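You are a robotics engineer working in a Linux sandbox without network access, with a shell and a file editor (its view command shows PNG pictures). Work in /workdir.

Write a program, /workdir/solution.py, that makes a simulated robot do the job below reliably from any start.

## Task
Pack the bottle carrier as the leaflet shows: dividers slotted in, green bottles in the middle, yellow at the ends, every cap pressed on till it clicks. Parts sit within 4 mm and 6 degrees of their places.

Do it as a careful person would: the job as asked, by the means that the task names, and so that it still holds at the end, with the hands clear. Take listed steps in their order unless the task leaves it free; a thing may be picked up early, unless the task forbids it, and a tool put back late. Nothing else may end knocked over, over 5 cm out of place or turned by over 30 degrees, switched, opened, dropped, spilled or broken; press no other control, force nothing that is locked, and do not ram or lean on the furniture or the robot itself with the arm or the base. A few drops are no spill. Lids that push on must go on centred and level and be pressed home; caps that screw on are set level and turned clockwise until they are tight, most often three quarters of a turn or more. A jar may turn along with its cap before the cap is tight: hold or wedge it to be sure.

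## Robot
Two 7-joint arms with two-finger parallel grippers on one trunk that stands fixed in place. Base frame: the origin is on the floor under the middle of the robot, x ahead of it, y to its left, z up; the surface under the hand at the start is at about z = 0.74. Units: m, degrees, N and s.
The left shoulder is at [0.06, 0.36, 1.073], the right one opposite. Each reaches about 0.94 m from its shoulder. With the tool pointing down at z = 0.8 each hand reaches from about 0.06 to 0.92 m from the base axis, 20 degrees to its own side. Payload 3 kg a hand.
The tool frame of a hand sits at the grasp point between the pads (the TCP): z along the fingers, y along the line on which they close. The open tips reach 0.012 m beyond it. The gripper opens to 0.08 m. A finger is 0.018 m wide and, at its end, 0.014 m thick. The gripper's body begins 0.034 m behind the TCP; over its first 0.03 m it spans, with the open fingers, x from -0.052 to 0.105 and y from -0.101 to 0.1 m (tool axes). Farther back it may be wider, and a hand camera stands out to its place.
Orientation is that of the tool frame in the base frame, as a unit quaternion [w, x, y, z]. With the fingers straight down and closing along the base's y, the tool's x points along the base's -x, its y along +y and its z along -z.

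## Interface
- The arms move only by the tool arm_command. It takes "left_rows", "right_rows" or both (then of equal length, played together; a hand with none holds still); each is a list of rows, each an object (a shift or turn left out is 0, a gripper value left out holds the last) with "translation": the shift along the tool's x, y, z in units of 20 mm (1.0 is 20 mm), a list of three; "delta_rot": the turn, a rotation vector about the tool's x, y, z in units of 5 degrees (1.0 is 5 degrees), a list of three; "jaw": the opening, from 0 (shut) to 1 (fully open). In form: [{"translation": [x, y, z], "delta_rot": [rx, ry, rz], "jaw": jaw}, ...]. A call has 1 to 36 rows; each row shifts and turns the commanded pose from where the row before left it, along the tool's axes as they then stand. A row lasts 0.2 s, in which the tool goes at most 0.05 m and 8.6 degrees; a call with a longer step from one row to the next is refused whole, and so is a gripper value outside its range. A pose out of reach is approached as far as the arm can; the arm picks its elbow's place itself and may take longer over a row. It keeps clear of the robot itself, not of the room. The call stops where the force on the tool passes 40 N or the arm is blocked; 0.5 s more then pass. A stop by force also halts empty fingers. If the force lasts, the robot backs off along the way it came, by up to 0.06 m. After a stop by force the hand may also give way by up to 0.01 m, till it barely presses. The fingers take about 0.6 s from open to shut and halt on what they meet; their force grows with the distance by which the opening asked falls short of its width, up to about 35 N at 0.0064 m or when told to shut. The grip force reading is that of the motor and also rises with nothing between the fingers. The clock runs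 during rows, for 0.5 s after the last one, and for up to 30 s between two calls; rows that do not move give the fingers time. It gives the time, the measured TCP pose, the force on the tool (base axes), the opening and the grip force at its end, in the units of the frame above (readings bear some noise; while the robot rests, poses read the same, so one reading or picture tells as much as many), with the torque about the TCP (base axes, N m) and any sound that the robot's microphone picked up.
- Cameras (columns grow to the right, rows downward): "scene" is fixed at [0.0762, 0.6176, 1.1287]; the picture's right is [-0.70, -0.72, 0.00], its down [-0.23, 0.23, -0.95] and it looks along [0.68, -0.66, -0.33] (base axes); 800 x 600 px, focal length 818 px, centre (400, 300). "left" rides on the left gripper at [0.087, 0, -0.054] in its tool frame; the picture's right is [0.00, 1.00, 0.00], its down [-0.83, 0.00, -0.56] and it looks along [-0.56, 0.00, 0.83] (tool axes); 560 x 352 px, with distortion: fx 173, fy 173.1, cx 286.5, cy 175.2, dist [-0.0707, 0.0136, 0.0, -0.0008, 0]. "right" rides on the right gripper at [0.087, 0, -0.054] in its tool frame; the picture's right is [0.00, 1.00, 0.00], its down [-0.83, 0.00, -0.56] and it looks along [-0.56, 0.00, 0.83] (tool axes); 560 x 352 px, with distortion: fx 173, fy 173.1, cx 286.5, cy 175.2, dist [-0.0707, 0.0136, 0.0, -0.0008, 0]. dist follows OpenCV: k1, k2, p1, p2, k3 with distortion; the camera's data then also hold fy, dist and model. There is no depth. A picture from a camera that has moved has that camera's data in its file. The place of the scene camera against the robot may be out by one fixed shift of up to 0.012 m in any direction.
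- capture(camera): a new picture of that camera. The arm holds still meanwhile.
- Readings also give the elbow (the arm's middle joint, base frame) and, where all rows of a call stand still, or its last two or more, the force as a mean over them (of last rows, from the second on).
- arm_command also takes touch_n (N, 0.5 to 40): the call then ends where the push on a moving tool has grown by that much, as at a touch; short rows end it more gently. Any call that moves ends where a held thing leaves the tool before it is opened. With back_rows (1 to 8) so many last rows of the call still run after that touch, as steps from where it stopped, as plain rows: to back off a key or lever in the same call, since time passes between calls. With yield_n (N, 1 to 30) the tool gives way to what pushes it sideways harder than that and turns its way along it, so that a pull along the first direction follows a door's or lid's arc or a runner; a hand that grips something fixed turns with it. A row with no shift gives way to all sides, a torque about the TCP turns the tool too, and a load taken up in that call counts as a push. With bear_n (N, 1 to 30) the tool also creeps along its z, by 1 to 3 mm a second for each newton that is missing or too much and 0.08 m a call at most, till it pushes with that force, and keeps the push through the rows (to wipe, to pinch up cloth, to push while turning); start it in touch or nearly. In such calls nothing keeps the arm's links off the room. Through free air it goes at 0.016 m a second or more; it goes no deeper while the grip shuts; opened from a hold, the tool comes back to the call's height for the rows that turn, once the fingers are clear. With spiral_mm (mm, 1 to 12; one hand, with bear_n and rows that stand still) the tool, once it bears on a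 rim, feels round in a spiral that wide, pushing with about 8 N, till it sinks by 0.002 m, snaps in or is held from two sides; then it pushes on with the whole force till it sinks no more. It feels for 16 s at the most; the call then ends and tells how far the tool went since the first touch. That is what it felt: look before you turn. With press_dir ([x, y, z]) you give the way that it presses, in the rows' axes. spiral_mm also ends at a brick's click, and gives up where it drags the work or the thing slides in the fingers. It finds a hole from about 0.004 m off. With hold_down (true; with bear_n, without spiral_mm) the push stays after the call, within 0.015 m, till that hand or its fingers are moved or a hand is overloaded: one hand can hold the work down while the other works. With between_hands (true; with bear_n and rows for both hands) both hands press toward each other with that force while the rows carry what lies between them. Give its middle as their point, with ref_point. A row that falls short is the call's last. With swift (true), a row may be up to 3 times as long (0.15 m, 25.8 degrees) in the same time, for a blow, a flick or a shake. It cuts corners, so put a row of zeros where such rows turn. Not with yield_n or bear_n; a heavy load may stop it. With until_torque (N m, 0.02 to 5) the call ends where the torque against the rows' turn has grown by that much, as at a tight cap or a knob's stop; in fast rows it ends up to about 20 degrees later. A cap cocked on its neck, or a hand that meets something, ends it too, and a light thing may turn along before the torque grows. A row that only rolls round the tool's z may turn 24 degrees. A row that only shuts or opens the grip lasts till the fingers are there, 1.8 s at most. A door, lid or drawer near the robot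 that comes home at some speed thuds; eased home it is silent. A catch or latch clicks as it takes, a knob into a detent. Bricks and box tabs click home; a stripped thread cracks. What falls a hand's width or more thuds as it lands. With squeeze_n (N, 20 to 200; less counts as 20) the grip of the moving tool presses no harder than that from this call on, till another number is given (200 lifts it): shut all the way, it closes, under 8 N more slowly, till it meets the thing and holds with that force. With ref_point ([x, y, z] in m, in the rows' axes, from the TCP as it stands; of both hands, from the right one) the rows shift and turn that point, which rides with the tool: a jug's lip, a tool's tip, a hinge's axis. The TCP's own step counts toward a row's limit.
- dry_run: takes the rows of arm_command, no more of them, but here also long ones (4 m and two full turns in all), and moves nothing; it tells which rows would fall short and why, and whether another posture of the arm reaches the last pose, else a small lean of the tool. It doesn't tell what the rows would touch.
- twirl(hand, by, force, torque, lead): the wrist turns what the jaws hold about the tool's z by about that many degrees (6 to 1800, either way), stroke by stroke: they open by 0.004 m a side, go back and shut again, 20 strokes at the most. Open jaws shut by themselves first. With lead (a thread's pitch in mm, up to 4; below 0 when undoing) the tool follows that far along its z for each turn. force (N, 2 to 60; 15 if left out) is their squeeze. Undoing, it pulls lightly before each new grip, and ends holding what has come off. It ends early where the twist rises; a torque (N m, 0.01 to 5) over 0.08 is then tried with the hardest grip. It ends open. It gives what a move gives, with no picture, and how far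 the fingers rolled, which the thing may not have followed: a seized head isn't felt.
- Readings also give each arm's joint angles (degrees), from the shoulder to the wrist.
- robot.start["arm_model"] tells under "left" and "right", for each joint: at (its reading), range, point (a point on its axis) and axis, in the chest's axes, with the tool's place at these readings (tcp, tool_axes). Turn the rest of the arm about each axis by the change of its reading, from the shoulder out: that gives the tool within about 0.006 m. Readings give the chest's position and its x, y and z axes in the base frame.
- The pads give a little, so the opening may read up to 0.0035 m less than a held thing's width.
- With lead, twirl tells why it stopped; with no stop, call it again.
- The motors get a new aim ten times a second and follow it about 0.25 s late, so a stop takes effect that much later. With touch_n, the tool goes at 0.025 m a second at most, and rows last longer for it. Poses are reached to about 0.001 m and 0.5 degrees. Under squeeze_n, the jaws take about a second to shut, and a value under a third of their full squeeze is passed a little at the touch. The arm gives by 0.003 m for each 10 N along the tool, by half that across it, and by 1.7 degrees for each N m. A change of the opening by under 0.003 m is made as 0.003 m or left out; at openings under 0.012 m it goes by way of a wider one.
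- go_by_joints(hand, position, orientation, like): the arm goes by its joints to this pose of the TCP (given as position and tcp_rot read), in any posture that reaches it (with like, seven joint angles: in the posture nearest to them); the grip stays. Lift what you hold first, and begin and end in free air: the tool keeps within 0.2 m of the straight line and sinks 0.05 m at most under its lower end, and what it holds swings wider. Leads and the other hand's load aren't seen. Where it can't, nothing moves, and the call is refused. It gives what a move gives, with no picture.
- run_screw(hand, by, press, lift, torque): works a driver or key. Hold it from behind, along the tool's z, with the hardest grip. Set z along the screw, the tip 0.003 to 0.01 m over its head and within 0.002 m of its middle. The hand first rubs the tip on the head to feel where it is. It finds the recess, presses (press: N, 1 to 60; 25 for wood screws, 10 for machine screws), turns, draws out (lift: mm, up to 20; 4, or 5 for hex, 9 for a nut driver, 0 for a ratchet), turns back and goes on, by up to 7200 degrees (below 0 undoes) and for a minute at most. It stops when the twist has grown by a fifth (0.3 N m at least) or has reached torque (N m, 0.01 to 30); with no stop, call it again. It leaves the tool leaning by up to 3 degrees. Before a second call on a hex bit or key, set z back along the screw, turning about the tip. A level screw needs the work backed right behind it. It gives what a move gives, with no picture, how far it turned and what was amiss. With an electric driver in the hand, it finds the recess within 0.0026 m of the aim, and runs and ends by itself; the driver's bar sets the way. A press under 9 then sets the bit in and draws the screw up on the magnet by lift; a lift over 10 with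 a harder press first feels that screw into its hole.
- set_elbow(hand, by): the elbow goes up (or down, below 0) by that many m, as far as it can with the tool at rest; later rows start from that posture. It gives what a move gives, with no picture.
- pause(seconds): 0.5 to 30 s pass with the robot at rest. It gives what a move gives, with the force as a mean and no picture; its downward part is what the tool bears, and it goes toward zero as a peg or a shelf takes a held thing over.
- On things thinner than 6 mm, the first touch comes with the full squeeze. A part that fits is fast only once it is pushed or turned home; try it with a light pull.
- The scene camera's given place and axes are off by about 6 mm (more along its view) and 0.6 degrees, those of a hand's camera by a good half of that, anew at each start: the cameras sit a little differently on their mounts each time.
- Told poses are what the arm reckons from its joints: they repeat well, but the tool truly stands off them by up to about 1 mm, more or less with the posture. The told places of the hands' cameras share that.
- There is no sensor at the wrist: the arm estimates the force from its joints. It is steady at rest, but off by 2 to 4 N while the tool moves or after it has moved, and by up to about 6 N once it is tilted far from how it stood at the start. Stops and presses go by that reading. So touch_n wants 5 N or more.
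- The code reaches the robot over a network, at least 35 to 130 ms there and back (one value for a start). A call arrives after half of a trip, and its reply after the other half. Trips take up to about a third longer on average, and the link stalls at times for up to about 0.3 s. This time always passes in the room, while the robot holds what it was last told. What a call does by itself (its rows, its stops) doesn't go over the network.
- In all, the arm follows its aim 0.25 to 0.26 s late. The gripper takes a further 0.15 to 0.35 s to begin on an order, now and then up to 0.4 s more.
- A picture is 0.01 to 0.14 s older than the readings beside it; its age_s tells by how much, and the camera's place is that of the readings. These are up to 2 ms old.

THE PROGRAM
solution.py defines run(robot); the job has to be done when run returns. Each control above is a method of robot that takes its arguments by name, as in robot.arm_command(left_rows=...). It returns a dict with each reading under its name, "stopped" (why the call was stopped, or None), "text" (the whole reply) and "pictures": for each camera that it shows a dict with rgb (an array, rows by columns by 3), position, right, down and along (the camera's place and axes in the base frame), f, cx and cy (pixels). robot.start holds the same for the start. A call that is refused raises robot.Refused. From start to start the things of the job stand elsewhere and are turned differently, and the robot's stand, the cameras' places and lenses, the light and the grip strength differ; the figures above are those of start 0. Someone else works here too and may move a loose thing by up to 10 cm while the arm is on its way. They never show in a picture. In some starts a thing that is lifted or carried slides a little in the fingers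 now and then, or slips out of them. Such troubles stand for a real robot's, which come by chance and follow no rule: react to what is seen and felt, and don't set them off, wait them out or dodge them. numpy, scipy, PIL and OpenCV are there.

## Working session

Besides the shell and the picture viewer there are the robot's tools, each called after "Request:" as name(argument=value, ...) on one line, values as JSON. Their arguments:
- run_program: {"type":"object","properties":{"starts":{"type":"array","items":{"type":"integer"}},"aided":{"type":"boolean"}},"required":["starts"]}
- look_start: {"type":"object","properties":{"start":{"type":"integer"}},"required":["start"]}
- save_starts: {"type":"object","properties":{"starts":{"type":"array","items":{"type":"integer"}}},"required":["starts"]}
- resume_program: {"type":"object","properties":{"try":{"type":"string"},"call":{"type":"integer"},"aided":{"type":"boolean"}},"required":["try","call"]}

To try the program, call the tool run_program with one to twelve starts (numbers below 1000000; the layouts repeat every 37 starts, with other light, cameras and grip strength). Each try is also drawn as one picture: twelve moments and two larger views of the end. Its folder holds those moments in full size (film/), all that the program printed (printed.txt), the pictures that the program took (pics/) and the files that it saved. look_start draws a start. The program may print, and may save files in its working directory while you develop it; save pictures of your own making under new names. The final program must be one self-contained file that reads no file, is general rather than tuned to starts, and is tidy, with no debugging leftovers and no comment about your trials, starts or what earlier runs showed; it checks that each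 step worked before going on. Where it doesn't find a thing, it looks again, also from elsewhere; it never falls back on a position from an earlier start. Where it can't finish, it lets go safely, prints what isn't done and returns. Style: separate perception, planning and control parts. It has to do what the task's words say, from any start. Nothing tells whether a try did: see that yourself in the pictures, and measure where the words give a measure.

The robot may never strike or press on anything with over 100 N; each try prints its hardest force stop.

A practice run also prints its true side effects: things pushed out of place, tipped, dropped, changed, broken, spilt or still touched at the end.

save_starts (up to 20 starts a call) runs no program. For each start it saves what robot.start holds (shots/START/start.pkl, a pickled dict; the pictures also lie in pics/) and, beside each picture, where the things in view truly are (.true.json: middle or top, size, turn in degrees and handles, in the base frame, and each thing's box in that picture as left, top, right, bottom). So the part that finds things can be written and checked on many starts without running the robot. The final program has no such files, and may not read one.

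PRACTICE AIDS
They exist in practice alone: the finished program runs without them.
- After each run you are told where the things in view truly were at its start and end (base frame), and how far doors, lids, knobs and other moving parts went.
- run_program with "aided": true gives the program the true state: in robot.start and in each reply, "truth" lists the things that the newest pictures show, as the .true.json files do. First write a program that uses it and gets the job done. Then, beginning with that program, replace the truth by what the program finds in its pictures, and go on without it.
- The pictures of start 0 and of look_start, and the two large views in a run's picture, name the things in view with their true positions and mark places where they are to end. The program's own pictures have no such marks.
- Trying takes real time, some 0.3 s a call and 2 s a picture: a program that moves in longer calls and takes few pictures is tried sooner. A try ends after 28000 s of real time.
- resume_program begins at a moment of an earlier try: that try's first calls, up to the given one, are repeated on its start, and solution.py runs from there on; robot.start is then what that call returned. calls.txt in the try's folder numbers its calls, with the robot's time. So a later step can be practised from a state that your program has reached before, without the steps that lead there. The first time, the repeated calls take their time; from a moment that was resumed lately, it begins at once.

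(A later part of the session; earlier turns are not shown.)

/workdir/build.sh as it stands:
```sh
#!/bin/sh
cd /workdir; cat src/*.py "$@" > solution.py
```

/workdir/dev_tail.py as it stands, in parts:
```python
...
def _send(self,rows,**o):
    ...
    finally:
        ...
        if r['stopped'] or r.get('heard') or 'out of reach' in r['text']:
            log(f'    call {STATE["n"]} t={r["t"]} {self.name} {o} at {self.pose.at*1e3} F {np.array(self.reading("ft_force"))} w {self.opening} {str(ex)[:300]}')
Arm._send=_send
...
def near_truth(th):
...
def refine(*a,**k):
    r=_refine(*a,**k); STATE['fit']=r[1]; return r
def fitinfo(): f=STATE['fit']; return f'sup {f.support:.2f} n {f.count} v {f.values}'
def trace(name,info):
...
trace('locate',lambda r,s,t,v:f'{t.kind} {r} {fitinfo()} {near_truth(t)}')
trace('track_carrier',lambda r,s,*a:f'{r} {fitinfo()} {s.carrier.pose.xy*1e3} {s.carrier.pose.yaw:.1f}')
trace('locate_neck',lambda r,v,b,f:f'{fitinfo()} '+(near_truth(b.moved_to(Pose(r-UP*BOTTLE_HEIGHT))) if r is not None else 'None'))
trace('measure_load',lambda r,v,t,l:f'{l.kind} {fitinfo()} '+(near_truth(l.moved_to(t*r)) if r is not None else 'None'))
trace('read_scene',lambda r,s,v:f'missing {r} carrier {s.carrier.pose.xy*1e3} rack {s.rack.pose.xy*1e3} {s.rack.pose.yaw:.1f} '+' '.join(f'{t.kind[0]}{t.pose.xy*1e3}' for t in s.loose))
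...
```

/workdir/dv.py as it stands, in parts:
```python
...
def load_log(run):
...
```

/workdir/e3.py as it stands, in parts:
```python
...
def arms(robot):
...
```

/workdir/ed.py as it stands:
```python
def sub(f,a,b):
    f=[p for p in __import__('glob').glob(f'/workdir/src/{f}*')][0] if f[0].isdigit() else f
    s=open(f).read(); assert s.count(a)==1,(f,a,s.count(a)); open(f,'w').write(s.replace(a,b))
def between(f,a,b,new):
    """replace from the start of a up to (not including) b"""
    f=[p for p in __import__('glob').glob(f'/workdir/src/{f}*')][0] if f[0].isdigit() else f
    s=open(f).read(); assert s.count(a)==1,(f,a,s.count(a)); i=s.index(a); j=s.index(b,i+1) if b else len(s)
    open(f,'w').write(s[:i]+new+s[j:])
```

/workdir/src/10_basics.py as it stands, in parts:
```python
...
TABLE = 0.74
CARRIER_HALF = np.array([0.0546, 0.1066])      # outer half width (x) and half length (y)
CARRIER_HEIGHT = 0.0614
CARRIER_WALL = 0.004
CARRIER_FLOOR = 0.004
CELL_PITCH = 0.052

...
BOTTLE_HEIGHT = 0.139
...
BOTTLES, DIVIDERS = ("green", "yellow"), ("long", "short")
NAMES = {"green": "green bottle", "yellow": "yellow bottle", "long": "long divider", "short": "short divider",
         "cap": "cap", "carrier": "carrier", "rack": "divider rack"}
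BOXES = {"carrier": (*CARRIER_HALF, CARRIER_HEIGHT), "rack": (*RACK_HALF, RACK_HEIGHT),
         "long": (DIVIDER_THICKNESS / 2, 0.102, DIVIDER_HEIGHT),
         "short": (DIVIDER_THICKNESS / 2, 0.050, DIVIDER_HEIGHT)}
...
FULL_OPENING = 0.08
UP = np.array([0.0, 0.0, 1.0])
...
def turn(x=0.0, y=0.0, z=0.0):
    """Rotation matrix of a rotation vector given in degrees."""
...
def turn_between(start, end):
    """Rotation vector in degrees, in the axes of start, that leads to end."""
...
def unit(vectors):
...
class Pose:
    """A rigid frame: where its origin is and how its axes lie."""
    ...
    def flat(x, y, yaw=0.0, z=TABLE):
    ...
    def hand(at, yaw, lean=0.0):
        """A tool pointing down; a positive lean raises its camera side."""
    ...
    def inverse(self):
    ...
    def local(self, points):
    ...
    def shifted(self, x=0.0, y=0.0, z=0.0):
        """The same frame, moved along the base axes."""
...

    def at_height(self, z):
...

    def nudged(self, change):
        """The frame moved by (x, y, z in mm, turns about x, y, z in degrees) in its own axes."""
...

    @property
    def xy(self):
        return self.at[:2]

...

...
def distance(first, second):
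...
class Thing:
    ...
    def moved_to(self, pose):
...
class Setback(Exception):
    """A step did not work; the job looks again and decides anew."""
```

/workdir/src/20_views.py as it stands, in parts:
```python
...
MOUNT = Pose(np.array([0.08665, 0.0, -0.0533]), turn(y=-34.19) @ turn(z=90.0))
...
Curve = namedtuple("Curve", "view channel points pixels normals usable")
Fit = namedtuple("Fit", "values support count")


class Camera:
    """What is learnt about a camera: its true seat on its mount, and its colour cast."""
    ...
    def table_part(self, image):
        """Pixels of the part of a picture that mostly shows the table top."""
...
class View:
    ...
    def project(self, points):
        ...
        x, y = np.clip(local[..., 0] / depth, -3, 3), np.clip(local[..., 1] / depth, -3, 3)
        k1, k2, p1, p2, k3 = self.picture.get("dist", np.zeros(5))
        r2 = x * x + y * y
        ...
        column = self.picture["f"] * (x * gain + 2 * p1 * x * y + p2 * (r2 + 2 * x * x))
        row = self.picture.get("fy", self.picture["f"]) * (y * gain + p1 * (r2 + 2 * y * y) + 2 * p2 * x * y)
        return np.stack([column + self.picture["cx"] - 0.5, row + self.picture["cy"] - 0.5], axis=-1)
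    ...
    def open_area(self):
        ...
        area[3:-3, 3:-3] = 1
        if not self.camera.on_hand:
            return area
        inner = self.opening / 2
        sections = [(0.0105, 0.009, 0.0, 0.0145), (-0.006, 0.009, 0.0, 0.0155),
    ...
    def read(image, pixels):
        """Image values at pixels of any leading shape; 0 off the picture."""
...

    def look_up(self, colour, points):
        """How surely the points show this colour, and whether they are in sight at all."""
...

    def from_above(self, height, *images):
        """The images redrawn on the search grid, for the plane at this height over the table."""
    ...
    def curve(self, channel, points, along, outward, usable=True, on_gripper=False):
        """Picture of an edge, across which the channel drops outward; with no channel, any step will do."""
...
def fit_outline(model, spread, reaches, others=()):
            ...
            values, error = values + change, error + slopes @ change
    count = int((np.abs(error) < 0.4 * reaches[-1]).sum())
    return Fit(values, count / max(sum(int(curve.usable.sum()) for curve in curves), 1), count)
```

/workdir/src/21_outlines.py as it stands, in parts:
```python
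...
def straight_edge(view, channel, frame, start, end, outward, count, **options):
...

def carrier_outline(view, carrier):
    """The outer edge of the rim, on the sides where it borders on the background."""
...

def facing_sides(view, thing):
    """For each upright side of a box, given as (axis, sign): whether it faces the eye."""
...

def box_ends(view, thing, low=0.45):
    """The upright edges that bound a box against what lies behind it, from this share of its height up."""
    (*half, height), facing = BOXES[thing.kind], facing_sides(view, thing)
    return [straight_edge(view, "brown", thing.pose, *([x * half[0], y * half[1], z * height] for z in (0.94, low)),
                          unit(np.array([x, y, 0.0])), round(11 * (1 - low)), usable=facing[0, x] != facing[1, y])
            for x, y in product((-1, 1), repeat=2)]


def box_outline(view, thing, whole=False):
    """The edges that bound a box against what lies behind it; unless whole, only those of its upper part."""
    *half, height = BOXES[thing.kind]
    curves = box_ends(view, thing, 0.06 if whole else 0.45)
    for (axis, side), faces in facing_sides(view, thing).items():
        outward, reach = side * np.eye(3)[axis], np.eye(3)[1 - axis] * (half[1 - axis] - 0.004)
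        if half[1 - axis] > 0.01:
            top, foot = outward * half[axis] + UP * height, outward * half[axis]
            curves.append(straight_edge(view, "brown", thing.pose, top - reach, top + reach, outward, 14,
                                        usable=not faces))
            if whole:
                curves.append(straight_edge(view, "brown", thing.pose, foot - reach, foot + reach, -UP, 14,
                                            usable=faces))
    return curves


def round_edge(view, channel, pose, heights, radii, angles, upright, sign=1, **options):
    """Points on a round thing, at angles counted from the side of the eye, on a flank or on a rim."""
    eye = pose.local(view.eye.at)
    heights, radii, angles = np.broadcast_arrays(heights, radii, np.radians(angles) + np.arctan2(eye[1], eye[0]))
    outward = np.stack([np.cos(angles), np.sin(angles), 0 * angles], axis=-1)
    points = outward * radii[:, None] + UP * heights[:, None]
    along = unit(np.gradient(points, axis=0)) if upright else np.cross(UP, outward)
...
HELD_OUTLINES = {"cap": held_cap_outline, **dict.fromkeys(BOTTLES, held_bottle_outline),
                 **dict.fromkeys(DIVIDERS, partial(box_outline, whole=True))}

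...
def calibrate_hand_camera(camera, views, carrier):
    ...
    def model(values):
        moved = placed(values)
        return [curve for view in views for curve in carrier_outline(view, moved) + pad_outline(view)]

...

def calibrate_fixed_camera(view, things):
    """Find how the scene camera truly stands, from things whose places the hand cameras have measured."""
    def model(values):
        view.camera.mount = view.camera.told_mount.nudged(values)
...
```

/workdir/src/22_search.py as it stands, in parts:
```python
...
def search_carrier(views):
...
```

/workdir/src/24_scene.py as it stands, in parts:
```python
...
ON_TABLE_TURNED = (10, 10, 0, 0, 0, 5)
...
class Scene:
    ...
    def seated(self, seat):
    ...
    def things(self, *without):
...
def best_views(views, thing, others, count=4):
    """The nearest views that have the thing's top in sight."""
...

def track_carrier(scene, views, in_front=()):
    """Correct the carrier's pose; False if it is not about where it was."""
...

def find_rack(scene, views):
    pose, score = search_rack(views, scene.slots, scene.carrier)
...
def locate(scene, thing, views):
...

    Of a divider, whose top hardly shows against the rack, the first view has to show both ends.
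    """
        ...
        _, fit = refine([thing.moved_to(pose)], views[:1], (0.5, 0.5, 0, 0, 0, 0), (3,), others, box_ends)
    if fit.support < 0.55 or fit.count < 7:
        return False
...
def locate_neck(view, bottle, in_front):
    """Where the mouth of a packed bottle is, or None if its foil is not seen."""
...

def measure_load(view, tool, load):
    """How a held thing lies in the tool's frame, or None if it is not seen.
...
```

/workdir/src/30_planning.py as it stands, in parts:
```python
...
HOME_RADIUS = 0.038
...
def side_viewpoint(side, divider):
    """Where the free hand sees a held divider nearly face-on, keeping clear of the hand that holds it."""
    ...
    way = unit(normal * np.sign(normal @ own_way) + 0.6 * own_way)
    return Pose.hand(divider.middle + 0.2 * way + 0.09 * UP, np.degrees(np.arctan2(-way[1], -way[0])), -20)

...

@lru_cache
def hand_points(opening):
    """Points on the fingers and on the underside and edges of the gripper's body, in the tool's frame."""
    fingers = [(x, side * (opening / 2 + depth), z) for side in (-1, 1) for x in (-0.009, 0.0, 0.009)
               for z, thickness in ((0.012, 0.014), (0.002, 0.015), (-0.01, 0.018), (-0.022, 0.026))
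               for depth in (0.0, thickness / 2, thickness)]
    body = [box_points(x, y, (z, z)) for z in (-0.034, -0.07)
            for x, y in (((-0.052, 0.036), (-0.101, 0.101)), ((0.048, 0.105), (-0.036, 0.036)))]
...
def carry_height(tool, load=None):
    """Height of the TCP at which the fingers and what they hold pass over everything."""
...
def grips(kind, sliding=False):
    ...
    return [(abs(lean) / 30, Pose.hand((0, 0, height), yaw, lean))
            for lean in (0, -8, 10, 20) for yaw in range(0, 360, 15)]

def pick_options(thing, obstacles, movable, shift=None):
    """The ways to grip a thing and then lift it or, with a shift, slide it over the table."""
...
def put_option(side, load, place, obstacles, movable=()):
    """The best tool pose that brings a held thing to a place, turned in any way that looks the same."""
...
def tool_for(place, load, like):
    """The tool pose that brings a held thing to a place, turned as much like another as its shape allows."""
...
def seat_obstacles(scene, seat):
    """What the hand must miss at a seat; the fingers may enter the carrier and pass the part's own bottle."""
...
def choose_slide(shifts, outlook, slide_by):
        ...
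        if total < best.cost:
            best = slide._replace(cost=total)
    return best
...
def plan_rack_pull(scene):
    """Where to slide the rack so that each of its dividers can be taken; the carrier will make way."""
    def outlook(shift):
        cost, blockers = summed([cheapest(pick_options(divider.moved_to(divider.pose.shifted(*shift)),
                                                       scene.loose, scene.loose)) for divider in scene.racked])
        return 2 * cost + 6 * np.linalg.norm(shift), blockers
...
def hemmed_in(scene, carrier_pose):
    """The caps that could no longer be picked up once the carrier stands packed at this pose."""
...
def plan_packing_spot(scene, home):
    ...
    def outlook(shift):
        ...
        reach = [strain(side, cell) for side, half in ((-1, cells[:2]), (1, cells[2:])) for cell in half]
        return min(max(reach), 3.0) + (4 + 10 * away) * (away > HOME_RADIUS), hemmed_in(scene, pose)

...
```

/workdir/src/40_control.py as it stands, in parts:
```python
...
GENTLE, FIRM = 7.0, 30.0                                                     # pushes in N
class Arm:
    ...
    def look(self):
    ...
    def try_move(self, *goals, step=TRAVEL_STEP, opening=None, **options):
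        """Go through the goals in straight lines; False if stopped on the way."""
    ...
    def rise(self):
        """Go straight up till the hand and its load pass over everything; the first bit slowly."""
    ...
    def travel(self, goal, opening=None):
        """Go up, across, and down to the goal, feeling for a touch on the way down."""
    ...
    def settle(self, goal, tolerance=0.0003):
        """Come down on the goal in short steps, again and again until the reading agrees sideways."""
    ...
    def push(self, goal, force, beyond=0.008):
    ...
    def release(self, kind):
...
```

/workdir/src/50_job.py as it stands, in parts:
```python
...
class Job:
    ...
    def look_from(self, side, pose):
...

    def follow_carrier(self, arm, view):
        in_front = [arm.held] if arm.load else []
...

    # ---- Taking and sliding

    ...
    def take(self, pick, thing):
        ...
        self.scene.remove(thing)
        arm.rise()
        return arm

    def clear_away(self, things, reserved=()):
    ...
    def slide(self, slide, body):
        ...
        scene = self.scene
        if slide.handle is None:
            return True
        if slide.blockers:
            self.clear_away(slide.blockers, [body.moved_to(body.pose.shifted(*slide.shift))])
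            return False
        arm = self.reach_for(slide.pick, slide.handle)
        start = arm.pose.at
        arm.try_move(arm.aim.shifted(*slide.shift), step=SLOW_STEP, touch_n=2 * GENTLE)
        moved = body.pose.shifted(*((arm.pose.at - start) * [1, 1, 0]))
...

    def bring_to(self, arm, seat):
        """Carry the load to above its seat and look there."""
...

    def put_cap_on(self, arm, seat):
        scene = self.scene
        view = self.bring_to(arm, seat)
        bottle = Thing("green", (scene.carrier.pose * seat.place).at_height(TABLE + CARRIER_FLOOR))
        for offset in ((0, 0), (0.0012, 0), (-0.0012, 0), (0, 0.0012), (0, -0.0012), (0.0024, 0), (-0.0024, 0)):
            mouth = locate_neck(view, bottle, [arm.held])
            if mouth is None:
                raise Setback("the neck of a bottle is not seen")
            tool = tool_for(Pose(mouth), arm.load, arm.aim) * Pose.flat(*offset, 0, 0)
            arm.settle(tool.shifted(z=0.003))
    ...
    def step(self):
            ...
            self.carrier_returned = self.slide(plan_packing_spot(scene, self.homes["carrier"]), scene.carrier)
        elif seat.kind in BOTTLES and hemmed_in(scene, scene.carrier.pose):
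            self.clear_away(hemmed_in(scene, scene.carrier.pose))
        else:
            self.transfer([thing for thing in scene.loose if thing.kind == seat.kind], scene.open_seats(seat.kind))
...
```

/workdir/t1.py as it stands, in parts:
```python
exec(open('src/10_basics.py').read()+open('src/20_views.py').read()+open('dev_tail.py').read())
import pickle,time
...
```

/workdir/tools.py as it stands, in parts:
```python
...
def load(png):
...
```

```bash
cd /workdir && python3 - <<'EOF'
from ed import *
# outlines
between('21','def carrier_outline','def facing_sides','''def carrier_outline(view, carrier, with_foot=True):
    """The outer edge of the rim where it borders on the background; on the sides that face the eye, the foot."""
    pose = carrier.pose
    eye = pose.local(view.eye.at)
    curves = []
    for axis, side in product((0, 1), (-1, 1)):
        outward, along = side * np.eye(3)[axis], np.eye(3)[1 - axis]
        sight = unit(np.array([CARRIER_HALF[axis] - side * eye[axis], eye[2] - CARRIER_HEIGHT]))
        rim = (outward * (CARRIER_HALF[axis] - 0.001 * (1 - sight[1]))
               + UP * (CARRIER_HEIGHT - 0.001 * (1 - abs(sight[0]))))
        foot = outward * (CARRIER_HALF[axis] - CARRIER_TAPER)
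        reach = along * (CARRIER_HALF[1 - axis] - 0.009)
        edge = partial(straight_edge, view, "red", pose, outward=outward)
        curves += [edge(rim - reach, rim + reach, count=24 - 10 * axis, usable=sight[0] > -0.01),
                   edge(foot - reach, foot + reach, count=12 - 5 * axis, usable=with_foot and sight[0] < -0.15)]
    return curves


''')
sub('21','in carrier_outline(view, moved) + pad','in carrier_outline(view, moved, with_foot=False) + pad')
sub('10','CARRIER_WALL = 0.004\n','CARRIER_WALL = 0.004\nCARRIER_TAPER = 0.002                          # how far the foot stands in from the rim\n')
between('21','def box_ends','def round_edge','''def box_ends(view, thing, low=0.45):
    """The upright edges that bound a box against what lies behind it, from this share of its height up."""
    (*half, height), facing = BOXES[thing.kind], facing_sides(view, thing)
    return [straight_edge(view, "brown", thing.pose, *([x * half[0], y * half[1], z * height] for z in (0.94, low)),
                          unit(np.array([x, y, 0.0])), round(11 * (1 - low)), usable=facing[0, x] != facing[1, y])
            for x, y in product((-1, 1), repeat=2)]


def box_sides(view, thing, at_foot):
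    """The long edges that bound a box against what lies behind it: at its far top, or at its near foot."""
    *half, height = BOXES[thing.kind]
    curves = []
    for (axis, side), faces in facing_sides(view, thing).items():
        outward, reach = side * np.eye(3)[axis], np.eye(3)[1 - axis] * (half[1 - axis] - 0.004)
        middle = outward * half[axis] + UP * height * (not at_foot)
        if half[1 - axis] > 0.01:
            curves.append(straight_edge(view, "brown", thing.pose, middle - reach, middle + reach,
                                        -UP if at_foot else outward, 14, usable=faces == at_foot))
    return curves


def box_outline(view, thing):
    return box_ends(view, thing) + box_sides(view, thing, at_foot=False)


def held_divider_outline(view, divider):
    return box_ends(view, divider, 0.06) + box_sides(view, divider, at_foot=True)


''')
sub('21','partial(box_outline, whole=True)','held_divider_outline')
between('21','\n\ndef calibrate_fixed_camera',None,'\n\n')
# views: hand cameras only
between('20','class Camera:','    @property\n    def eye','''def table_part(image):
    """Pixels of the part of a picture that mostly shows the table top."""
    return image[:210:3, ::3].reshape(-1, 3)


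class Camera:
    """What is learnt about a hand's camera: its true seat on its mount, and its colour cast."""

    def __init__(self, picture):
        self.mount = MOUNT
        table = np.median(table_part(picture["rgb"]), axis=0)
        self.cast = (table / table.mean()).astype(np.float32)


class View:
    """One picture, with the tool's place and opening when it was taken."""

    def __init__(self, camera, picture, position, opening):
        self.camera, self.picture, self.opening = camera, picture, opening
        u, _, vt = np.linalg.svd(np.column_stack([picture[k] for k in ("right", "down", "along")]))
        self.tool = Pose(np.array(position, float), u @ vt @ MOUNT.axes.T)
        colour = picture["rgb"].astype(np.float32) / camera.cast
        table = table_part(colour)
        grey = table[np.ptp(table, axis=1) < 0.12 * table.max(axis=1)]
        self.colour = colour / np.float32(np.median(grey if len(grey) > 100 else table))
        self._channels = {}

''')
sub('20','''        if not self.camera.on_hand:
            return area
''','')
sub('20','self.picture.get("dist", np.zeros(5))','self.picture["dist"]')
sub('20','self.picture.get("fy", self.picture["f"])','self.picture["fy"]')
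between('20','    def look_up','    def from_above','')
sub('20','"values support count")','"values support count weakest")    # weakest: the support of the worst curve')
between('20','    count = int((np.abs(error)',None,'''    close = found.copy()
    close[found] = np.abs(error) < 0.4 * reaches[-1]
    usable = np.array([curve.usable.sum() for curve in curves])
    hits = np.array([part.sum() for part in np.split(close, np.cumsum([len(curve.pixels) for curve in curves])[:-1])])
    weakest = (hits / np.maximum(usable, 1))[usable >= 5].min(initial=1.0)
    return Fit(values, hits.sum() / max(usable.sum(), 1), hits.sum(), weakest)


''')
between('24','def track_carrier','def find_rack','''def carrier_in(scene, views, in_front=(), spread=(5, 5, 0, 0, 0, 2)):
    """The carrier's pose as these views show it, or None if it is not about where it is thought to be."""
    others = [*(thing for thing in (*scene.loose, *scene.packed) if thing.kind not in DIVIDERS), *in_front]
    pose, fit = refine([scene.carrier], views, spread, (7, 4, 2.5), others)
    return pose if fit.support > 0.6 and fit.count >= 12 and (fit.weakest > 0.3 or len(views) > 1) else None


def track_carrier(scene, views, in_front=(), **options):
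    pose = carrier_in(scene, views, in_front, **options)
    scene.carrier.pose = pose or scene.carrier.pose
    return pose is not None


def find_carrier(scene, views, in_front=()):
    """Keep the carrier's pose if the views bear it out, or else search for it."""
    for searching in (False, True):
        if searching:
            scene.carrier.pose = search_carrier(views)[0]
        if track_carrier(scene, best_views(views, scene.carrier, []), in_front, spread=ON_TABLE_TURNED):
            return True
    return False


''')
sub('24','if fit.support < 0.55 or fit.count < 7:','if fit.support < 0.55 or fit.count < 5:')
sub('24','the first view has to show both ends','the first view has to bear out the ends')
between('24','def measure_load',None,'''def measure_held(view, thing, tool, others=()):
    """The pose of a held thing, or None if it is not seen.

    The jaws leave it free only to slide along the pads and to turn about the line on which they close.
    """
    grip = thing.pose.local(tool.at)
    if thing.kind in DIVIDERS:
        spread, along, about = (0.5, 8, 8, 10, 0, 0), np.array([0, 1, 0]), np.array([1, 0, 0])
    else:
        spread, along, about = (5, 0.5, 5, 0, 10, 0), np.array([1, 0, 0]), np.array([0, 1, 0])

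    def attempt(slide, sink, angle):
        axes = turn(*(angle * about))
        start = thing.pose * Pose(grip - axes @ grip + 1e-3 * (slide * along - sink * UP), axes)
        return refine([thing.moved_to(start)], [view], spread, (7, 4, 3), others, HELD_OUTLINES[thing.kind])

    pose, fit = attempt(0, 0, 0)
    if fit.support < 0.65:
        starts = product((0, -8, 8), (0, 8), (0, -10, 10, -20, 20))
        pose, fit = max((attempt(*start) for start in starts), key=lambda result: result[1].count)
    return pose if fit.support > 0.45 else None


def measure_from_aside(scene, view, held, tool):
    """The pose of a held divider from the other hand's view, set against the carrier so that arm errors cancel."""
    carrier = carrier_in(scene, [view], [held])
    if carrier is None:
        return None
    error = carrier * scene.carrier.pose.inverse()
    pose = measure_held(view, held.moved_to(error * held.pose), error * tool, scene.loose)
    return pose and error.inverse() * pose


''')
# planning
sub('30','for lean in (0, -8, 10, 20) for','for lean in (0, -8, 10, 20, 30) for')
sub('30','best = slide._replace(cost=total)','best = slide._replace(cost=total, blockers=slide.blockers | blockers)')
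sub('30','''    def outlook(shift):
        pose = scene.carrier.pose.shifted(*shift)
''','''    @lru_cache
    def stuck(cap):
        return not any(pick_options(cap, scene.things(cap, scene.rack), scene.loose))

    def outlook(shift):
        pose = scene.carrier.pose.shifted(*shift)
''')
sub('30','''        return min(max(reach), 3.0) + (4 + 10 * away) * (away > HOME_RADIUS), hemmed_in(scene, pose)''','''        caps = hemmed_in(scene, pose)
        cost = min(max(reach), 3.0) + (4 + 10 * away) * (away > HOME_RADIUS)
        return np.inf if any(map(stuck, caps)) else cost, caps''')
sub('30','0.09 * UP, np.degrees(np.arctan2(-way[1], -way[0])), -20)','0.085 * UP, np.degrees(np.arctan2(-way[1], -way[0])), -30)')
sub('30','0.2 * way +','0.18 * way +')
# job
between('50','    def follow_carrier','    # ---- Taking','''    def look_from_aside(self, arm):
        """What the other hand sees of this hand's load and of the carrier."""
        other = self.arms[-arm.side]
        other.travel(side_viewpoint(other.side, arm.held), FULL_OPENING)
        return other.look()

    def follow_carrier(self, arm, view):
        """Correct the carrier's pose; if this view does not bear it out, look from further away."""
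        scene, back = self.scene, arm.aim
        before = scene.carrier.pose
        if track_carrier(scene, [view], [arm.held] if arm.load else []):
            return
        views = [self.look_from(arm.side, Pose.hand(before.at + offset, 0).at_height(1.08))
                 for offset in ((0.08, 0, 0), (0.04, 0.14 * arm.side, 0))]
        if not find_carrier(scene, views) or distance(before, scene.carrier.pose) > 0.008:
            raise Setback("the carrier is not where it was")
        arm.travel(back)

    def check_load(self, arm, view):
        """Correct how the load lies in the hand if it has slid."""
        held = arm.held
        if held.kind in DIVIDERS:
            pose = measure_from_aside(self.scene, self.look_from_aside(arm), held, arm.pose)
        else:
            pose = measure_held(view, held, arm.pose)
        if pose and np.linalg.norm(pose.at - held.pose.at) > LEAST_SLIP[held.kind]:
            arm.load.pose = arm.pose.inverse() * pose

''')
sub('50','''HOVER = ''','''LEAST_SLIP = {"cap": 0.002, **dict.fromkeys(DIVIDERS, 0.0), **dict.fromkeys(BOTTLES, 0.0025)}
HOVER = ''')
between('50','''        if slide.handle is None:
            return True''','''        arm = self.reach_for(slide.pick''','''        if slide.blockers:
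            self.clear_away(slide.blockers, [body.moved_to(body.pose.shifted(*slide.shift))])
            return False
        if slide.handle is None:
            return True
''')
between('50','    def bring_to','    def put_cap_on','''    def plan_put(self, arm, seat):
        put = put_option(arm.side, arm.load, self.scene.seated(seat).pose, seat_obstacles(self.scene, seat))
        if put.tool is None:
            self.park(arm, [])
            raise Setback(f"the {arm.name} hand cannot get to the place of the {NAMES[seat.kind]}")
        return put.tool

    def look_at_seat(self, arm, goal):
        arm.travel(goal)
        view = arm.look()
        self.follow_carrier(arm, view)
        self.check_load(arm, view)
        return view

    def insert(self, arm, seat):
        """Lower a divider into its slots or a bottle into its cell."""
        depth = CARRIER_HEIGHT - CARRIER_FLOOR
        tool = self.plan_put(arm, seat)
        for offset in ((0, 0), (0, 0), (0.0015, 0), (-0.0015, 0), (0, 0.002), (0, -0.002)):
            self.look_at_seat(arm, tool.shifted(z=depth + 0.05) if seat.kind in DIVIDERS
                              else tool.at_height(carry_height(tool, arm.load)))
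            tool = tool_for(self.scene.seated(seat).pose * Pose.flat(*offset, 0, 0), arm.load, tool)
            if not arm.try_move(tool.at_height(arm.aim.at[2]), tool.shifted(z=depth + 0.01), touch_n=GENTLE):
                continue
            arm.settle(tool.shifted(z=depth + 0.004), 0.0004 if seat.kind in DIVIDERS else 0.001)
            left = arm.push(tool, GENTLE)
            if 0.003 < left < 0.02:
                left = arm.push(tool, 2 * GENTLE)
            if left < 0.006:
                seat.filled = True
                return arm.release(seat.kind)
        raise Setback(f"the {NAMES[seat.kind]} does not go in")

''')
sub('50','''        view = self.bring_to(arm, seat)
''','''        tool = self.plan_put(arm, seat)
''')
sub('50','''            mouth = locate_neck(view''','''            view = self.look_at_seat(arm, tool.at_height(TABLE + CARRIER_FLOOR + BOTTLE_HEIGHT + HOVER))
            mouth = locate_neck(view''')
sub('50','''            arm.rise()
            view = arm.look()
        raise''','''        raise''')
sub('50','tool_for(Pose(mouth), arm.load, arm.aim)','tool_for(Pose(mouth), arm.load, tool)')
sub('50','''        elif seat.kind in BOTTLES and hemmed_in(scene, scene.carrier.pose):
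            self.clear_away(hemmed_in(scene, scene.carrier.pose))
''','')
sub('dev_tail.py',"""trace('measure_load',lambda r,v,t,l:f'{l.kind} {fitinfo()} '+(near_truth(l.moved_to(t*r)) if r is not None else 'None'))""","""def moved(h,r,t): return f'change(tool) {(r.at-h.pose.at)@t.axes*1e3} turn {turn_between(h.pose.axes,r.axes)} '+near_truth(h.moved_to(r)) if r is not None else 'None'
trace('measure_held',lambda r,v,h,t,*o:f'{h.kind} {fitinfo()} '+moved(h,r,t))
trace('measure_from_aside',lambda r,s,v,h,t:moved(h,r,t))""")
sub('dev_tail.py',"""trace('track_carrier',lambda r,s,*a:f'{r} {fitinfo()} {s.carrier.pose.xy*1e3} {s.carrier.pose.yaw:.1f}')""","""trace('carrier_in',lambda r,s,*a,**k:f'{fitinfo()} '+(f'{r.xy*1e3} {r.yaw:.1f}' if r else 'None'))""")
sub('dev_tail.py',"n {f.count} v","n {f.count} weak {f.weakest:.2f} v")
sub('dev_tail.py',"{str(ex)[:300]}","{str(ex).split('; the commanded')[0].replace('the force on the tool changed by as much as was asked','touch')[:200]} {r.get('heard') or ''}")
EOF
./build.sh dev_tail.py; cat > t12.py <<'EOF'
exec(open('dv.py').read())
M={v.hand:v.camera for v in load_log('016_start3')}
for run in ('017_start3','018_start3'):
    V=load_log(run)
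    for v in V: v.camera=M[v.hand]
    sc=Scene(); sc.carrier.pose=Pose.flat(0.563,0.02,-0.6)
    for a,b in zip(V[1::2],V[2::2]):
        t=a.load.moved_to(a.tool*a.load.pose)
        print(track_carrier(sc,[a],[t]),sc.carrier.pose.xy*1e3,end=' ')
        for d in ((0,0,0,0,0,0),(0,5,-3,4,0,0),(0,-9,4,-14,0,0)):
            p=measure_from_aside(sc,b,t.moved_to(t.pose.nudged(d)),a.tool)
            print(p and (t.pose.local(p.at)*1e3,turn_between(t.pose.axes,p.axes)[0].round(1)),end=' ')
        print()
EOF
python3 t12.py
```

```text
True [561.22  19.26] (array([ 0.02,  1.41, -0.59]), np.float64(-0.5)) (array([ 0.01,  1.41, -0.58]), np.float64(-0.6)) (array([ 0.02,  1.38, -0.58]), np.float64(-0.5)) 
True [562.24  19.52] (array([-0.04,  0.91, -0.65]), np.float64(-0.2)) (array([-0.04,  0.8 , -0.79]), np.float64(-0.3)) (array([-0.03,  0.88, -0.57]), np.float64(-0.3)) 
True [561.85  19.52] None None None 
True [562.73  19.33] (array([-0.11, -0.44, -0.44]), np.float64(-0.2)) (array([-0.12, -0.28, -0.47]), np.float64(-0.1)) (array([-0.09, -0.67, -0.34]), np.float64(-0.3)) 
True [562.67  19.51] (array([-0.1 , -0.39, -0.16]), np.float64(0.0)) (array([-0.1 , -0.33, -0.17]), np.float64(0.1)) (array([-0.09, -0.55, -0.09]), np.float64(-0.2)) 
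True [563.02  19.25] (array([-0.09,  0.64, -3.88]), np.float64(0.5)) (array([-0.09,  0.65, -3.86]), np.float64(0.3)) (array([-0.1 , -0.45, -3.09]), np.float64(-1.5)) 
```

```bash
cd /workdir && ls && wc -l src/*.py && cat src/10_basics.py src/20_views.py
```

```text
__pycache__
base0.py
base1.py
build.sh
c2.py
c3.py
c4.py
calib_dev.py
dev_tail.py
dv.py
e1.py
e2.py
e3.py
e4.py
e5.py
ed.py
pics
runs
shots
solution.py
src
start0
t1.py
t10.py
t11.py
t12.py
t13.py
t2.py
t3.py
t4.py
t5.py
t6.py
t7.py
t8.py
t9.py
tmp
tools.py
  175 src/10_basics.py
  177 src/20_views.py
  162 src/21_outlines.py
   98 src/22_search.py
  188 src/24_scene.py
  356 src/30_planning.py
  143 src/40_control.py
  293 src/50_job.py
 1592 total
"""Pack the bottle carrier: dividers, green bottles, yellow bottles, caps.

The file has five parts: sizes, perception, planning, control, and the job that ties them together.
Lengths are in metres and angles in degrees; places are in the base frame unless said otherwise.
"""
from collections import namedtuple
from dataclasses import dataclass, field
from functools import cached_property, lru_cache, partial
from itertools import product

import cv2
import numpy as np
from scipy.optimize import linear_sum_assignment
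from scipy.spatial.transform import Rotation

# ======================================================================================
# Sizes and small geometry helpers
# ======================================================================================

TABLE = 0.74

CARRIER_HALF = np.array([0.0546, 0.1066])      # outer half width (x) and half length (y)
CARRIER_HEIGHT = 0.0614
CARRIER_WALL = 0.004
CARRIER_TAPER = 0.002                          # how far the foot stands in from the rim
CARRIER_FLOOR = 0.004
CELL_PITCH = 0.052

DIVIDER_HEIGHT = 0.056
DIVIDER_THICKNESS = 0.003
RACK_HALF = np.array([0.068, 0.045])
RACK_FLOOR = 0.005
RACK_HEIGHT = 0.020
RACK_SLOTS = (-0.051, -0.017, 0.017, 0.051)    # nearest first; the last holds the long divider

BOTTLE_RADIUS = 0.022
BOTTLE_HEIGHT = 0.139
SHOULDER, COLLAR, NECK = 0.097, 0.116, 0.122   # heights at which these parts begin
COLLAR_RADIUS, NECK_RADIUS, FOIL_RADIUS = 0.013, 0.0101, 0.00925
LABEL_BAND = (0.026, 0.061)
CAP_RADIUS = 0.0145
CAP_HEIGHT = 0.022
CAP_OVERLAP = 0.017                            # how far a seated cap reaches down over the neck

BOTTLES, DIVIDERS = ("green", "yellow"), ("long", "short")
NAMES = {"green": "green bottle", "yellow": "yellow bottle", "long": "long divider", "short": "short divider",
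         "cap": "cap", "carrier": "carrier", "rack": "divider rack"}
BOXES = {"carrier": (*CARRIER_HALF, CARRIER_HEIGHT), "rack": (*RACK_HALF, RACK_HEIGHT),
         "long": (DIVIDER_THICKNESS / 2, 0.102, DIVIDER_HEIGHT),
         "short": (DIVIDER_THICKNESS / 2, 0.050, DIVIDER_HEIGHT)}
PROFILES = {"cap": ((0.0, CAP_HEIGHT), (CAP_RADIUS, CAP_RADIUS)),
            **dict.fromkeys(BOTTLES, ((0.0, SHOULDER, COLLAR, NECK, NECK + 1e-4, BOTTLE_HEIGHT),
                                      (BOTTLE_RADIUS,) * 2 + (COLLAR_RADIUS,) * 2 + (NECK_RADIUS,) * 2))}

FULL_OPENING = 0.08
UP = np.array([0.0, 0.0, 1.0])
POINTING_DOWN = np.diag([-1.0, 1.0, -1.0])


def turn(x=0.0, y=0.0, z=0.0):
    """Rotation matrix of a rotation vector given in degrees."""
    return cv2.Rodrigues(np.radians([x, y, z]))[0]


def turn_between(start, end):
    """Rotation vector in degrees, in the axes of start, that leads to end."""
    return np.degrees(Rotation.from_matrix(start.T @ end).as_rotvec())


def wrap(angle, around=0.0, period=360.0):
    return (angle - around + period / 2) % period - period / 2 + around


def unit(vectors):
    return vectors / np.maximum(np.linalg.norm(vectors, axis=-1, keepdims=True), 1e-12)


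def ramp(values, zero, one):
    return np.clip((values - zero) / (one - zero), 0.0, 1.0)


@dataclass
class Pose:
    """A rigid frame: where its origin is and how its axes lie."""
    at: np.ndarray
    axes: np.ndarray = field(default_factory=lambda: np.eye(3))

    @staticmethod
    def flat(x, y, yaw=0.0, z=TABLE):
        return Pose(np.array([x, y, z], float), turn(z=yaw))

    @staticmethod
    def hand(at, yaw, lean=0.0):
        """A tool pointing down; a positive lean raises its camera side."""
        return Pose(np.array(at, float), turn(z=yaw) @ POINTING_DOWN @ turn(y=lean))

    def __mul__(self, other):
        return Pose(self.at + self.axes @ other.at, self.axes @ other.axes)

    def inverse(self):
        return Pose(-self.axes.T @ self.at, self.axes.T)

    def world(self, points):
        return np.asarray(points) @ self.axes.T + self.at

    def local(self, points):
        return (np.asarray(points) - self.at) @ self.axes

    def shifted(self, x=0.0, y=0.0, z=0.0):
        """The same frame, moved along the base axes."""
        return Pose(self.at + [x, y, z], self.axes)

    def at_height(self, z):
        return self.shifted(z=z - self.at[2])

    def nudged(self, change):
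        """The frame moved by (x, y, z in mm, turns about x, y, z in degrees) in its own axes."""
        return self * Pose(np.asarray(change[:3]) * 1e-3, turn(*change[3:]))

    @property
    def xy(self):
        return self.at[:2]

    @property
    def yaw(self):
        """Heading of the y axis against the base's y."""
        return np.degrees(np.arctan2(-self.axes[0, 1], self.axes[1, 1]))

    @property
    def tilt(self):
        return np.degrees(np.arccos(np.clip(self.axes[2, 2], -1, 1)))


def distance(first, second):
    return float(np.linalg.norm(first.xy - second.xy))


@dataclass(eq=False)
class Thing:
    """A thing on the table. Its frame lies in the middle of its underside; a divider runs along y."""
    kind: str
    pose: Pose

    @property
    def height(self):
        return BOXES[self.kind][2] if self.kind in BOXES else PROFILES[self.kind][0][-1]

    @property
    def middle(self):
        return self.pose.world(UP * self.height / 2)

    @property
    def radius(self):
        """Of the smallest ball round the middle that holds the thing."""
        width = np.hypot(*BOXES[self.kind][:2]) if self.kind in BOXES else PROFILES[self.kind][1][0]
        return np.hypot(width, self.height / 2)

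    def gap(self, points):
        """Distance of points from the thing; below zero inside it."""
        x, y, z = np.moveaxis(self.pose.local(points), -1, 0)
        beyond = [np.maximum(-z, z - self.height)]
        if self.kind in BOXES:
            beyond += [np.abs(x) - BOXES[self.kind][0], np.abs(y) - BOXES[self.kind][1]]
        else:
            beyond += [np.hypot(x, y) - np.interp(z, *PROFILES[self.kind])]
        return np.linalg.norm(np.maximum(beyond, 0), axis=0) + np.minimum(np.max(beyond, axis=0), 0)

    def moved_to(self, pose):
        return Thing(self.kind, pose)


class Setback(Exception):
    """A step did not work; the job looks again and decides anew."""


# ======================================================================================
# Perception
# ======================================================================================

MOUNT = Pose(np.array([0.08665, 0.0, -0.0533]), turn(y=-34.19) @ turn(z=90.0))
MOUNT_SPREAD = (3.0, 3.0, 3.0, 0.3, 0.3, 0.3)
PAD_HALF_WIDTH, PAD_FRONT, PAD_BACK = 0.0084, 0.0101, -0.0052
PAD_THICKNESS_SIDE, PAD_THICKNESS_BACK = 0.0094, 0.0081

# Mixes of balanced red, green and blue in which a thing is brighter than what surrounds it.
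CHANNELS = {"red": (1.0, -1.3, 0.3), "yellow": (0.0, 1.0, -1.0), "green": (-1.0, 1.0, 0.0),
            "brown": (0.0, 1.3, -1.5), "white": (0.0, 0.0, 1.0), "tinted": (0.0, 0.0, -1.0),
            "dark": (-0.33, -0.33, -0.33)}

Curve = namedtuple("Curve", "view channel points pixels normals usable")
Fit = namedtuple("Fit", "values support count weakest")    # weakest: the support of the worst curve


def table_part(image):
    """Pixels of the part of a picture that mostly shows the table top."""
    return image[:210:3, ::3].reshape(-1, 3)


class Camera:
    """What is learnt about a hand's camera: its true seat on its mount, and its colour cast."""

    def __init__(self, picture):
        self.mount = MOUNT
        table = np.median(table_part(picture["rgb"]), axis=0)
        self.cast = (table / table.mean()).astype(np.float32)


class View:
    """One picture, with the tool's place and opening when it was taken."""

    def __init__(self, camera, picture, position, opening):
        self.camera, self.picture, self.opening = camera, picture, opening
        u, _, vt = np.linalg.svd(np.column_stack([picture[k] for k in ("right", "down", "along")]))
        self.tool = Pose(np.array(position, float), u @ vt @ MOUNT.axes.T)
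        colour = picture["rgb"].astype(np.float32) / camera.cast
        table = table_part(colour)
        grey = table[np.ptp(table, axis=1) < 0.12 * table.max(axis=1)]
        self.colour = colour / np.float32(np.median(grey if len(grey) > 100 else table))
        self._channels = {}

    @property
    def eye(self):
        return self.tool * self.camera.mount

    def project(self, points):
        """Pixels of points of any leading shape; those behind or far beside the lens go off the picture."""
        local = self.eye.local(points)
        depth = np.maximum(local[..., 2], 1e-4)
        x, y = np.clip(local[..., 0] / depth, -3, 3), np.clip(local[..., 1] / depth, -3, 3)
        k1, k2, p1, p2, k3 = self.picture["dist"]
        r2 = x * x + y * y
        gain = 1 + r2 * (k1 + r2 * (k2 + r2 * k3))
        column = self.picture["f"] * (x * gain + 2 * p1 * x * y + p2 * (r2 + 2 * x * x))
        row = self.picture["fy"] * (y * gain + p1 * (r2 + 2 * y * y) + 2 * p2 * x * y)
        return np.stack([column + self.picture["cx"] - 0.5, row + self.picture["cy"] - 0.5], axis=-1)

    def channel(self, name):
        if name not in self._channels:
            self._channels[name] = self.colour @ np.float32(CHANNELS[name])
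        return self._channels[name]

    @cached_property
    def masks(self):
        """For each colour, how surely each pixel has it (0 to 1)."""
        colour = cv2.GaussianBlur(self.colour, (0, 0), 0.6)
        top = np.maximum(colour.max(axis=2), 0.2)
        warm, gold = (colour[..., 0] - colour[..., 1]) / top, (colour[..., 1] - colour[..., 2]) / top
        return {"red": ramp(warm, 0.22, 0.36) * ramp(gold - 0.2 * warm, 0.13, 0.06),
                "yellow": ramp(gold, 0.34, 0.44) * ramp(warm, -0.05, 0.08),
                "green": ramp(gold, 0.12, 0.24) * ramp(warm, -0.10, -0.22),
                "brown": (ramp(gold, 0.12, 0.19) * ramp(gold, 0.44, 0.36)
                          * ramp(warm, 0.08, 0.15) * ramp(warm, 0.45, 0.36)),
                "plain": ramp(np.hypot(warm, gold), 0.24, 0.14)}

    @cached_property
    def open_area(self):
        """1 where the picture shows the room, 0 on the gripper and at the border."""
        area = np.zeros(self.colour.shape[:2], np.float32)
        area[3:-3, 3:-3] = 1
        inner = self.opening / 2
        sections = [(0.0105, 0.009, 0.0, 0.0145), (-0.006, 0.009, 0.0, 0.0155),
                    (-0.025, 0.011, 0.009, 0.027), (-0.036, 0.011, 0.009, 0.027)]
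        blocks = [[(sx * x, side * (inner + y), z) for z, x, *ys in pair for y in ys for sx in (-1, 1)]
                  for pair in zip(sections, sections[1:]) for side in (-1, 1)]
        for block in blocks:
            pixels = self.project(self.tool.world(block)).round().astype(np.int32)
            cv2.fillConvexPoly(area, cv2.convexHull(pixels), 0)
        area[int(self.project(self.tool.world([0.018, 0.0, -0.034]))[1]):] = 0
        return cv2.erode(area, np.ones((3, 3)))

    @staticmethod
    def read(image, pixels):
        """Image values at pixels of any leading shape; 0 off the picture."""
        flat = pixels.reshape(-1, 2).astype(np.float32)
        rows = np.pad(flat, ((0, -len(flat) % 256), (0, 0))).reshape(-1, 256, 2)
        return cv2.remap(image, rows, None, cv2.INTER_LINEAR).ravel()[:len(flat)].reshape(pixels.shape[:-1])

    def from_above(self, height, *images):
        """The images redrawn on the search grid, for the plane at this height over the table."""
        pixels = self.project(GRID + (TABLE + height) * UP).astype(np.float32)
        return [cv2.remap(image, pixels, None, cv2.INTER_LINEAR) for image in images]

    def hidden(self, points, things):
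        """Which of the points lie behind one of the things."""
        eye = self.eye.at
        rays = points[:, None] + np.arange(0.003, 0.3, 0.006)[:, None] * unit(eye - points)[:, None]
        before_eye = ((eye - rays) * (eye - points)[:, None]).sum(axis=-1) > 0
        blocked = np.zeros(len(points), bool)
        for thing in things:
            near = before_eye & (np.linalg.norm(rays - thing.middle, axis=-1) < thing.radius + 0.002)
            if near.any():
                blocked[np.nonzero(near)[0][thing.gap(rays[near]) < 0.001]] = True
        return blocked

    def curve(self, channel, points, along, outward, usable=True, on_gripper=False):
        """Picture of an edge, across which the channel drops outward; with no channel, any step will do."""
        pixels, ahead, outside = self.project(np.stack([points, points + 2e-4 * along, points + 2e-4 * outward]))
        normals = unit(ahead - pixels)[:, ::-1] * [1, -1]
        normals *= np.where(((outside - pixels) * normals).sum(axis=1) < 0, -1, 1)[:, None]
        in_sight = np.ones(len(pixels), bool) if on_gripper else self.read(self.open_area, pixels) > 0.99
        return Curve(self, channel, points, pixels, normals, in_sight & usable)


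def find_edges(curve, reach, least_step=0.07):
    """Search along the normals for the drop of the channel; gives the pixels and which were found."""
    steps = np.arange(-reach - 1.5, reach + 1.51, 0.5)
    sideways = curve.normals[:, ::-1] * [1, -1]
    line = curve.pixels[:, None] + steps[:, None] * curve.normals[:, None]
    image = curve.view.channel(curve.channel or "white")
    profile = np.mean([View.read(image, line + k * sideways[:, None]) for k in (-0.8, 0, 0.8)], axis=0)
    drop, places = profile[:, :-4] - profile[:, 4:], steps[2:-2]
    if curve.channel is None:
        drop = np.abs(drop)
    inner = drop[:, 1:-1]
    peaks = (inner >= drop[:, :-2]) & (inner >= drop[:, 2:])
    best = np.argmax(inner * peaks * np.exp(-0.5 * (places[1:-1] / reach) ** 2), axis=1)
    rows = np.arange(len(best))
    before, peak, after = drop[rows, best], drop[rows, best + 1], drop[rows, best + 2]
    fine = np.clip(0.25 * (before - after) / np.minimum(before - 2 * peak + after, -1e-6), -0.5, 0.5)
    found = curve.usable & peaks[rows, best] & (peak > least_step)
    return curve.pixels + (places[best + 1] + fine)[:, None] * curve.normals, found


def fit_outline(model, spread, reaches, others=()):
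    """Find the values, about zero within spread, at which the model's curves lie on picture edges."""
    prior = np.asarray(spread, float) ** -2
    values = np.zeros(len(prior))
    for reach in reaches:
        curves = [curve._replace(usable=curve.usable & ~curve.view.hidden(curve.points, others))
                  for curve in model(values)]
        edges, found = map(np.concatenate, zip(*[find_edges(curve, reach) for curve in curves]))
        normals = np.concatenate([curve.normals for curve in curves])

        def misfit(trial):
            pixels = np.concatenate([curve.pixels for curve in model(trial)])
            return ((pixels - edges) * normals).sum(axis=1)[found]

        error = misfit(values)
        slopes = np.column_stack([(misfit(values + step) - error) / 0.02 for step in 0.02 * np.eye(len(values))])
        for scale in (0.6 * reach, 0.3 * reach, 0.2 * reach, 0.15 * reach):
            weights = 2.0 / (1 + (error / scale) ** 2)
            change = -np.linalg.solve(slopes.T @ (slopes * weights[:, None]) + np.diag(prior),
                                      slopes.T @ (weights * error) + prior * values)
            values, error = values + change, error + slopes @ change
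    close = found.copy()
    close[found] = np.abs(error) < 0.4 * reaches[-1]
    usable = np.array([curve.usable.sum() for curve in curves])
    hits = np.array([part.sum() for part in np.split(close, np.cumsum([len(curve.pixels) for curve in curves])[:-1])])
    weakest = (hits / np.maximum(usable, 1))[usable >= 5].min(initial=1.0)
    return Fit(values, hits.sum() / max(usable.sum(), 1), hits.sum(), weakest)
```

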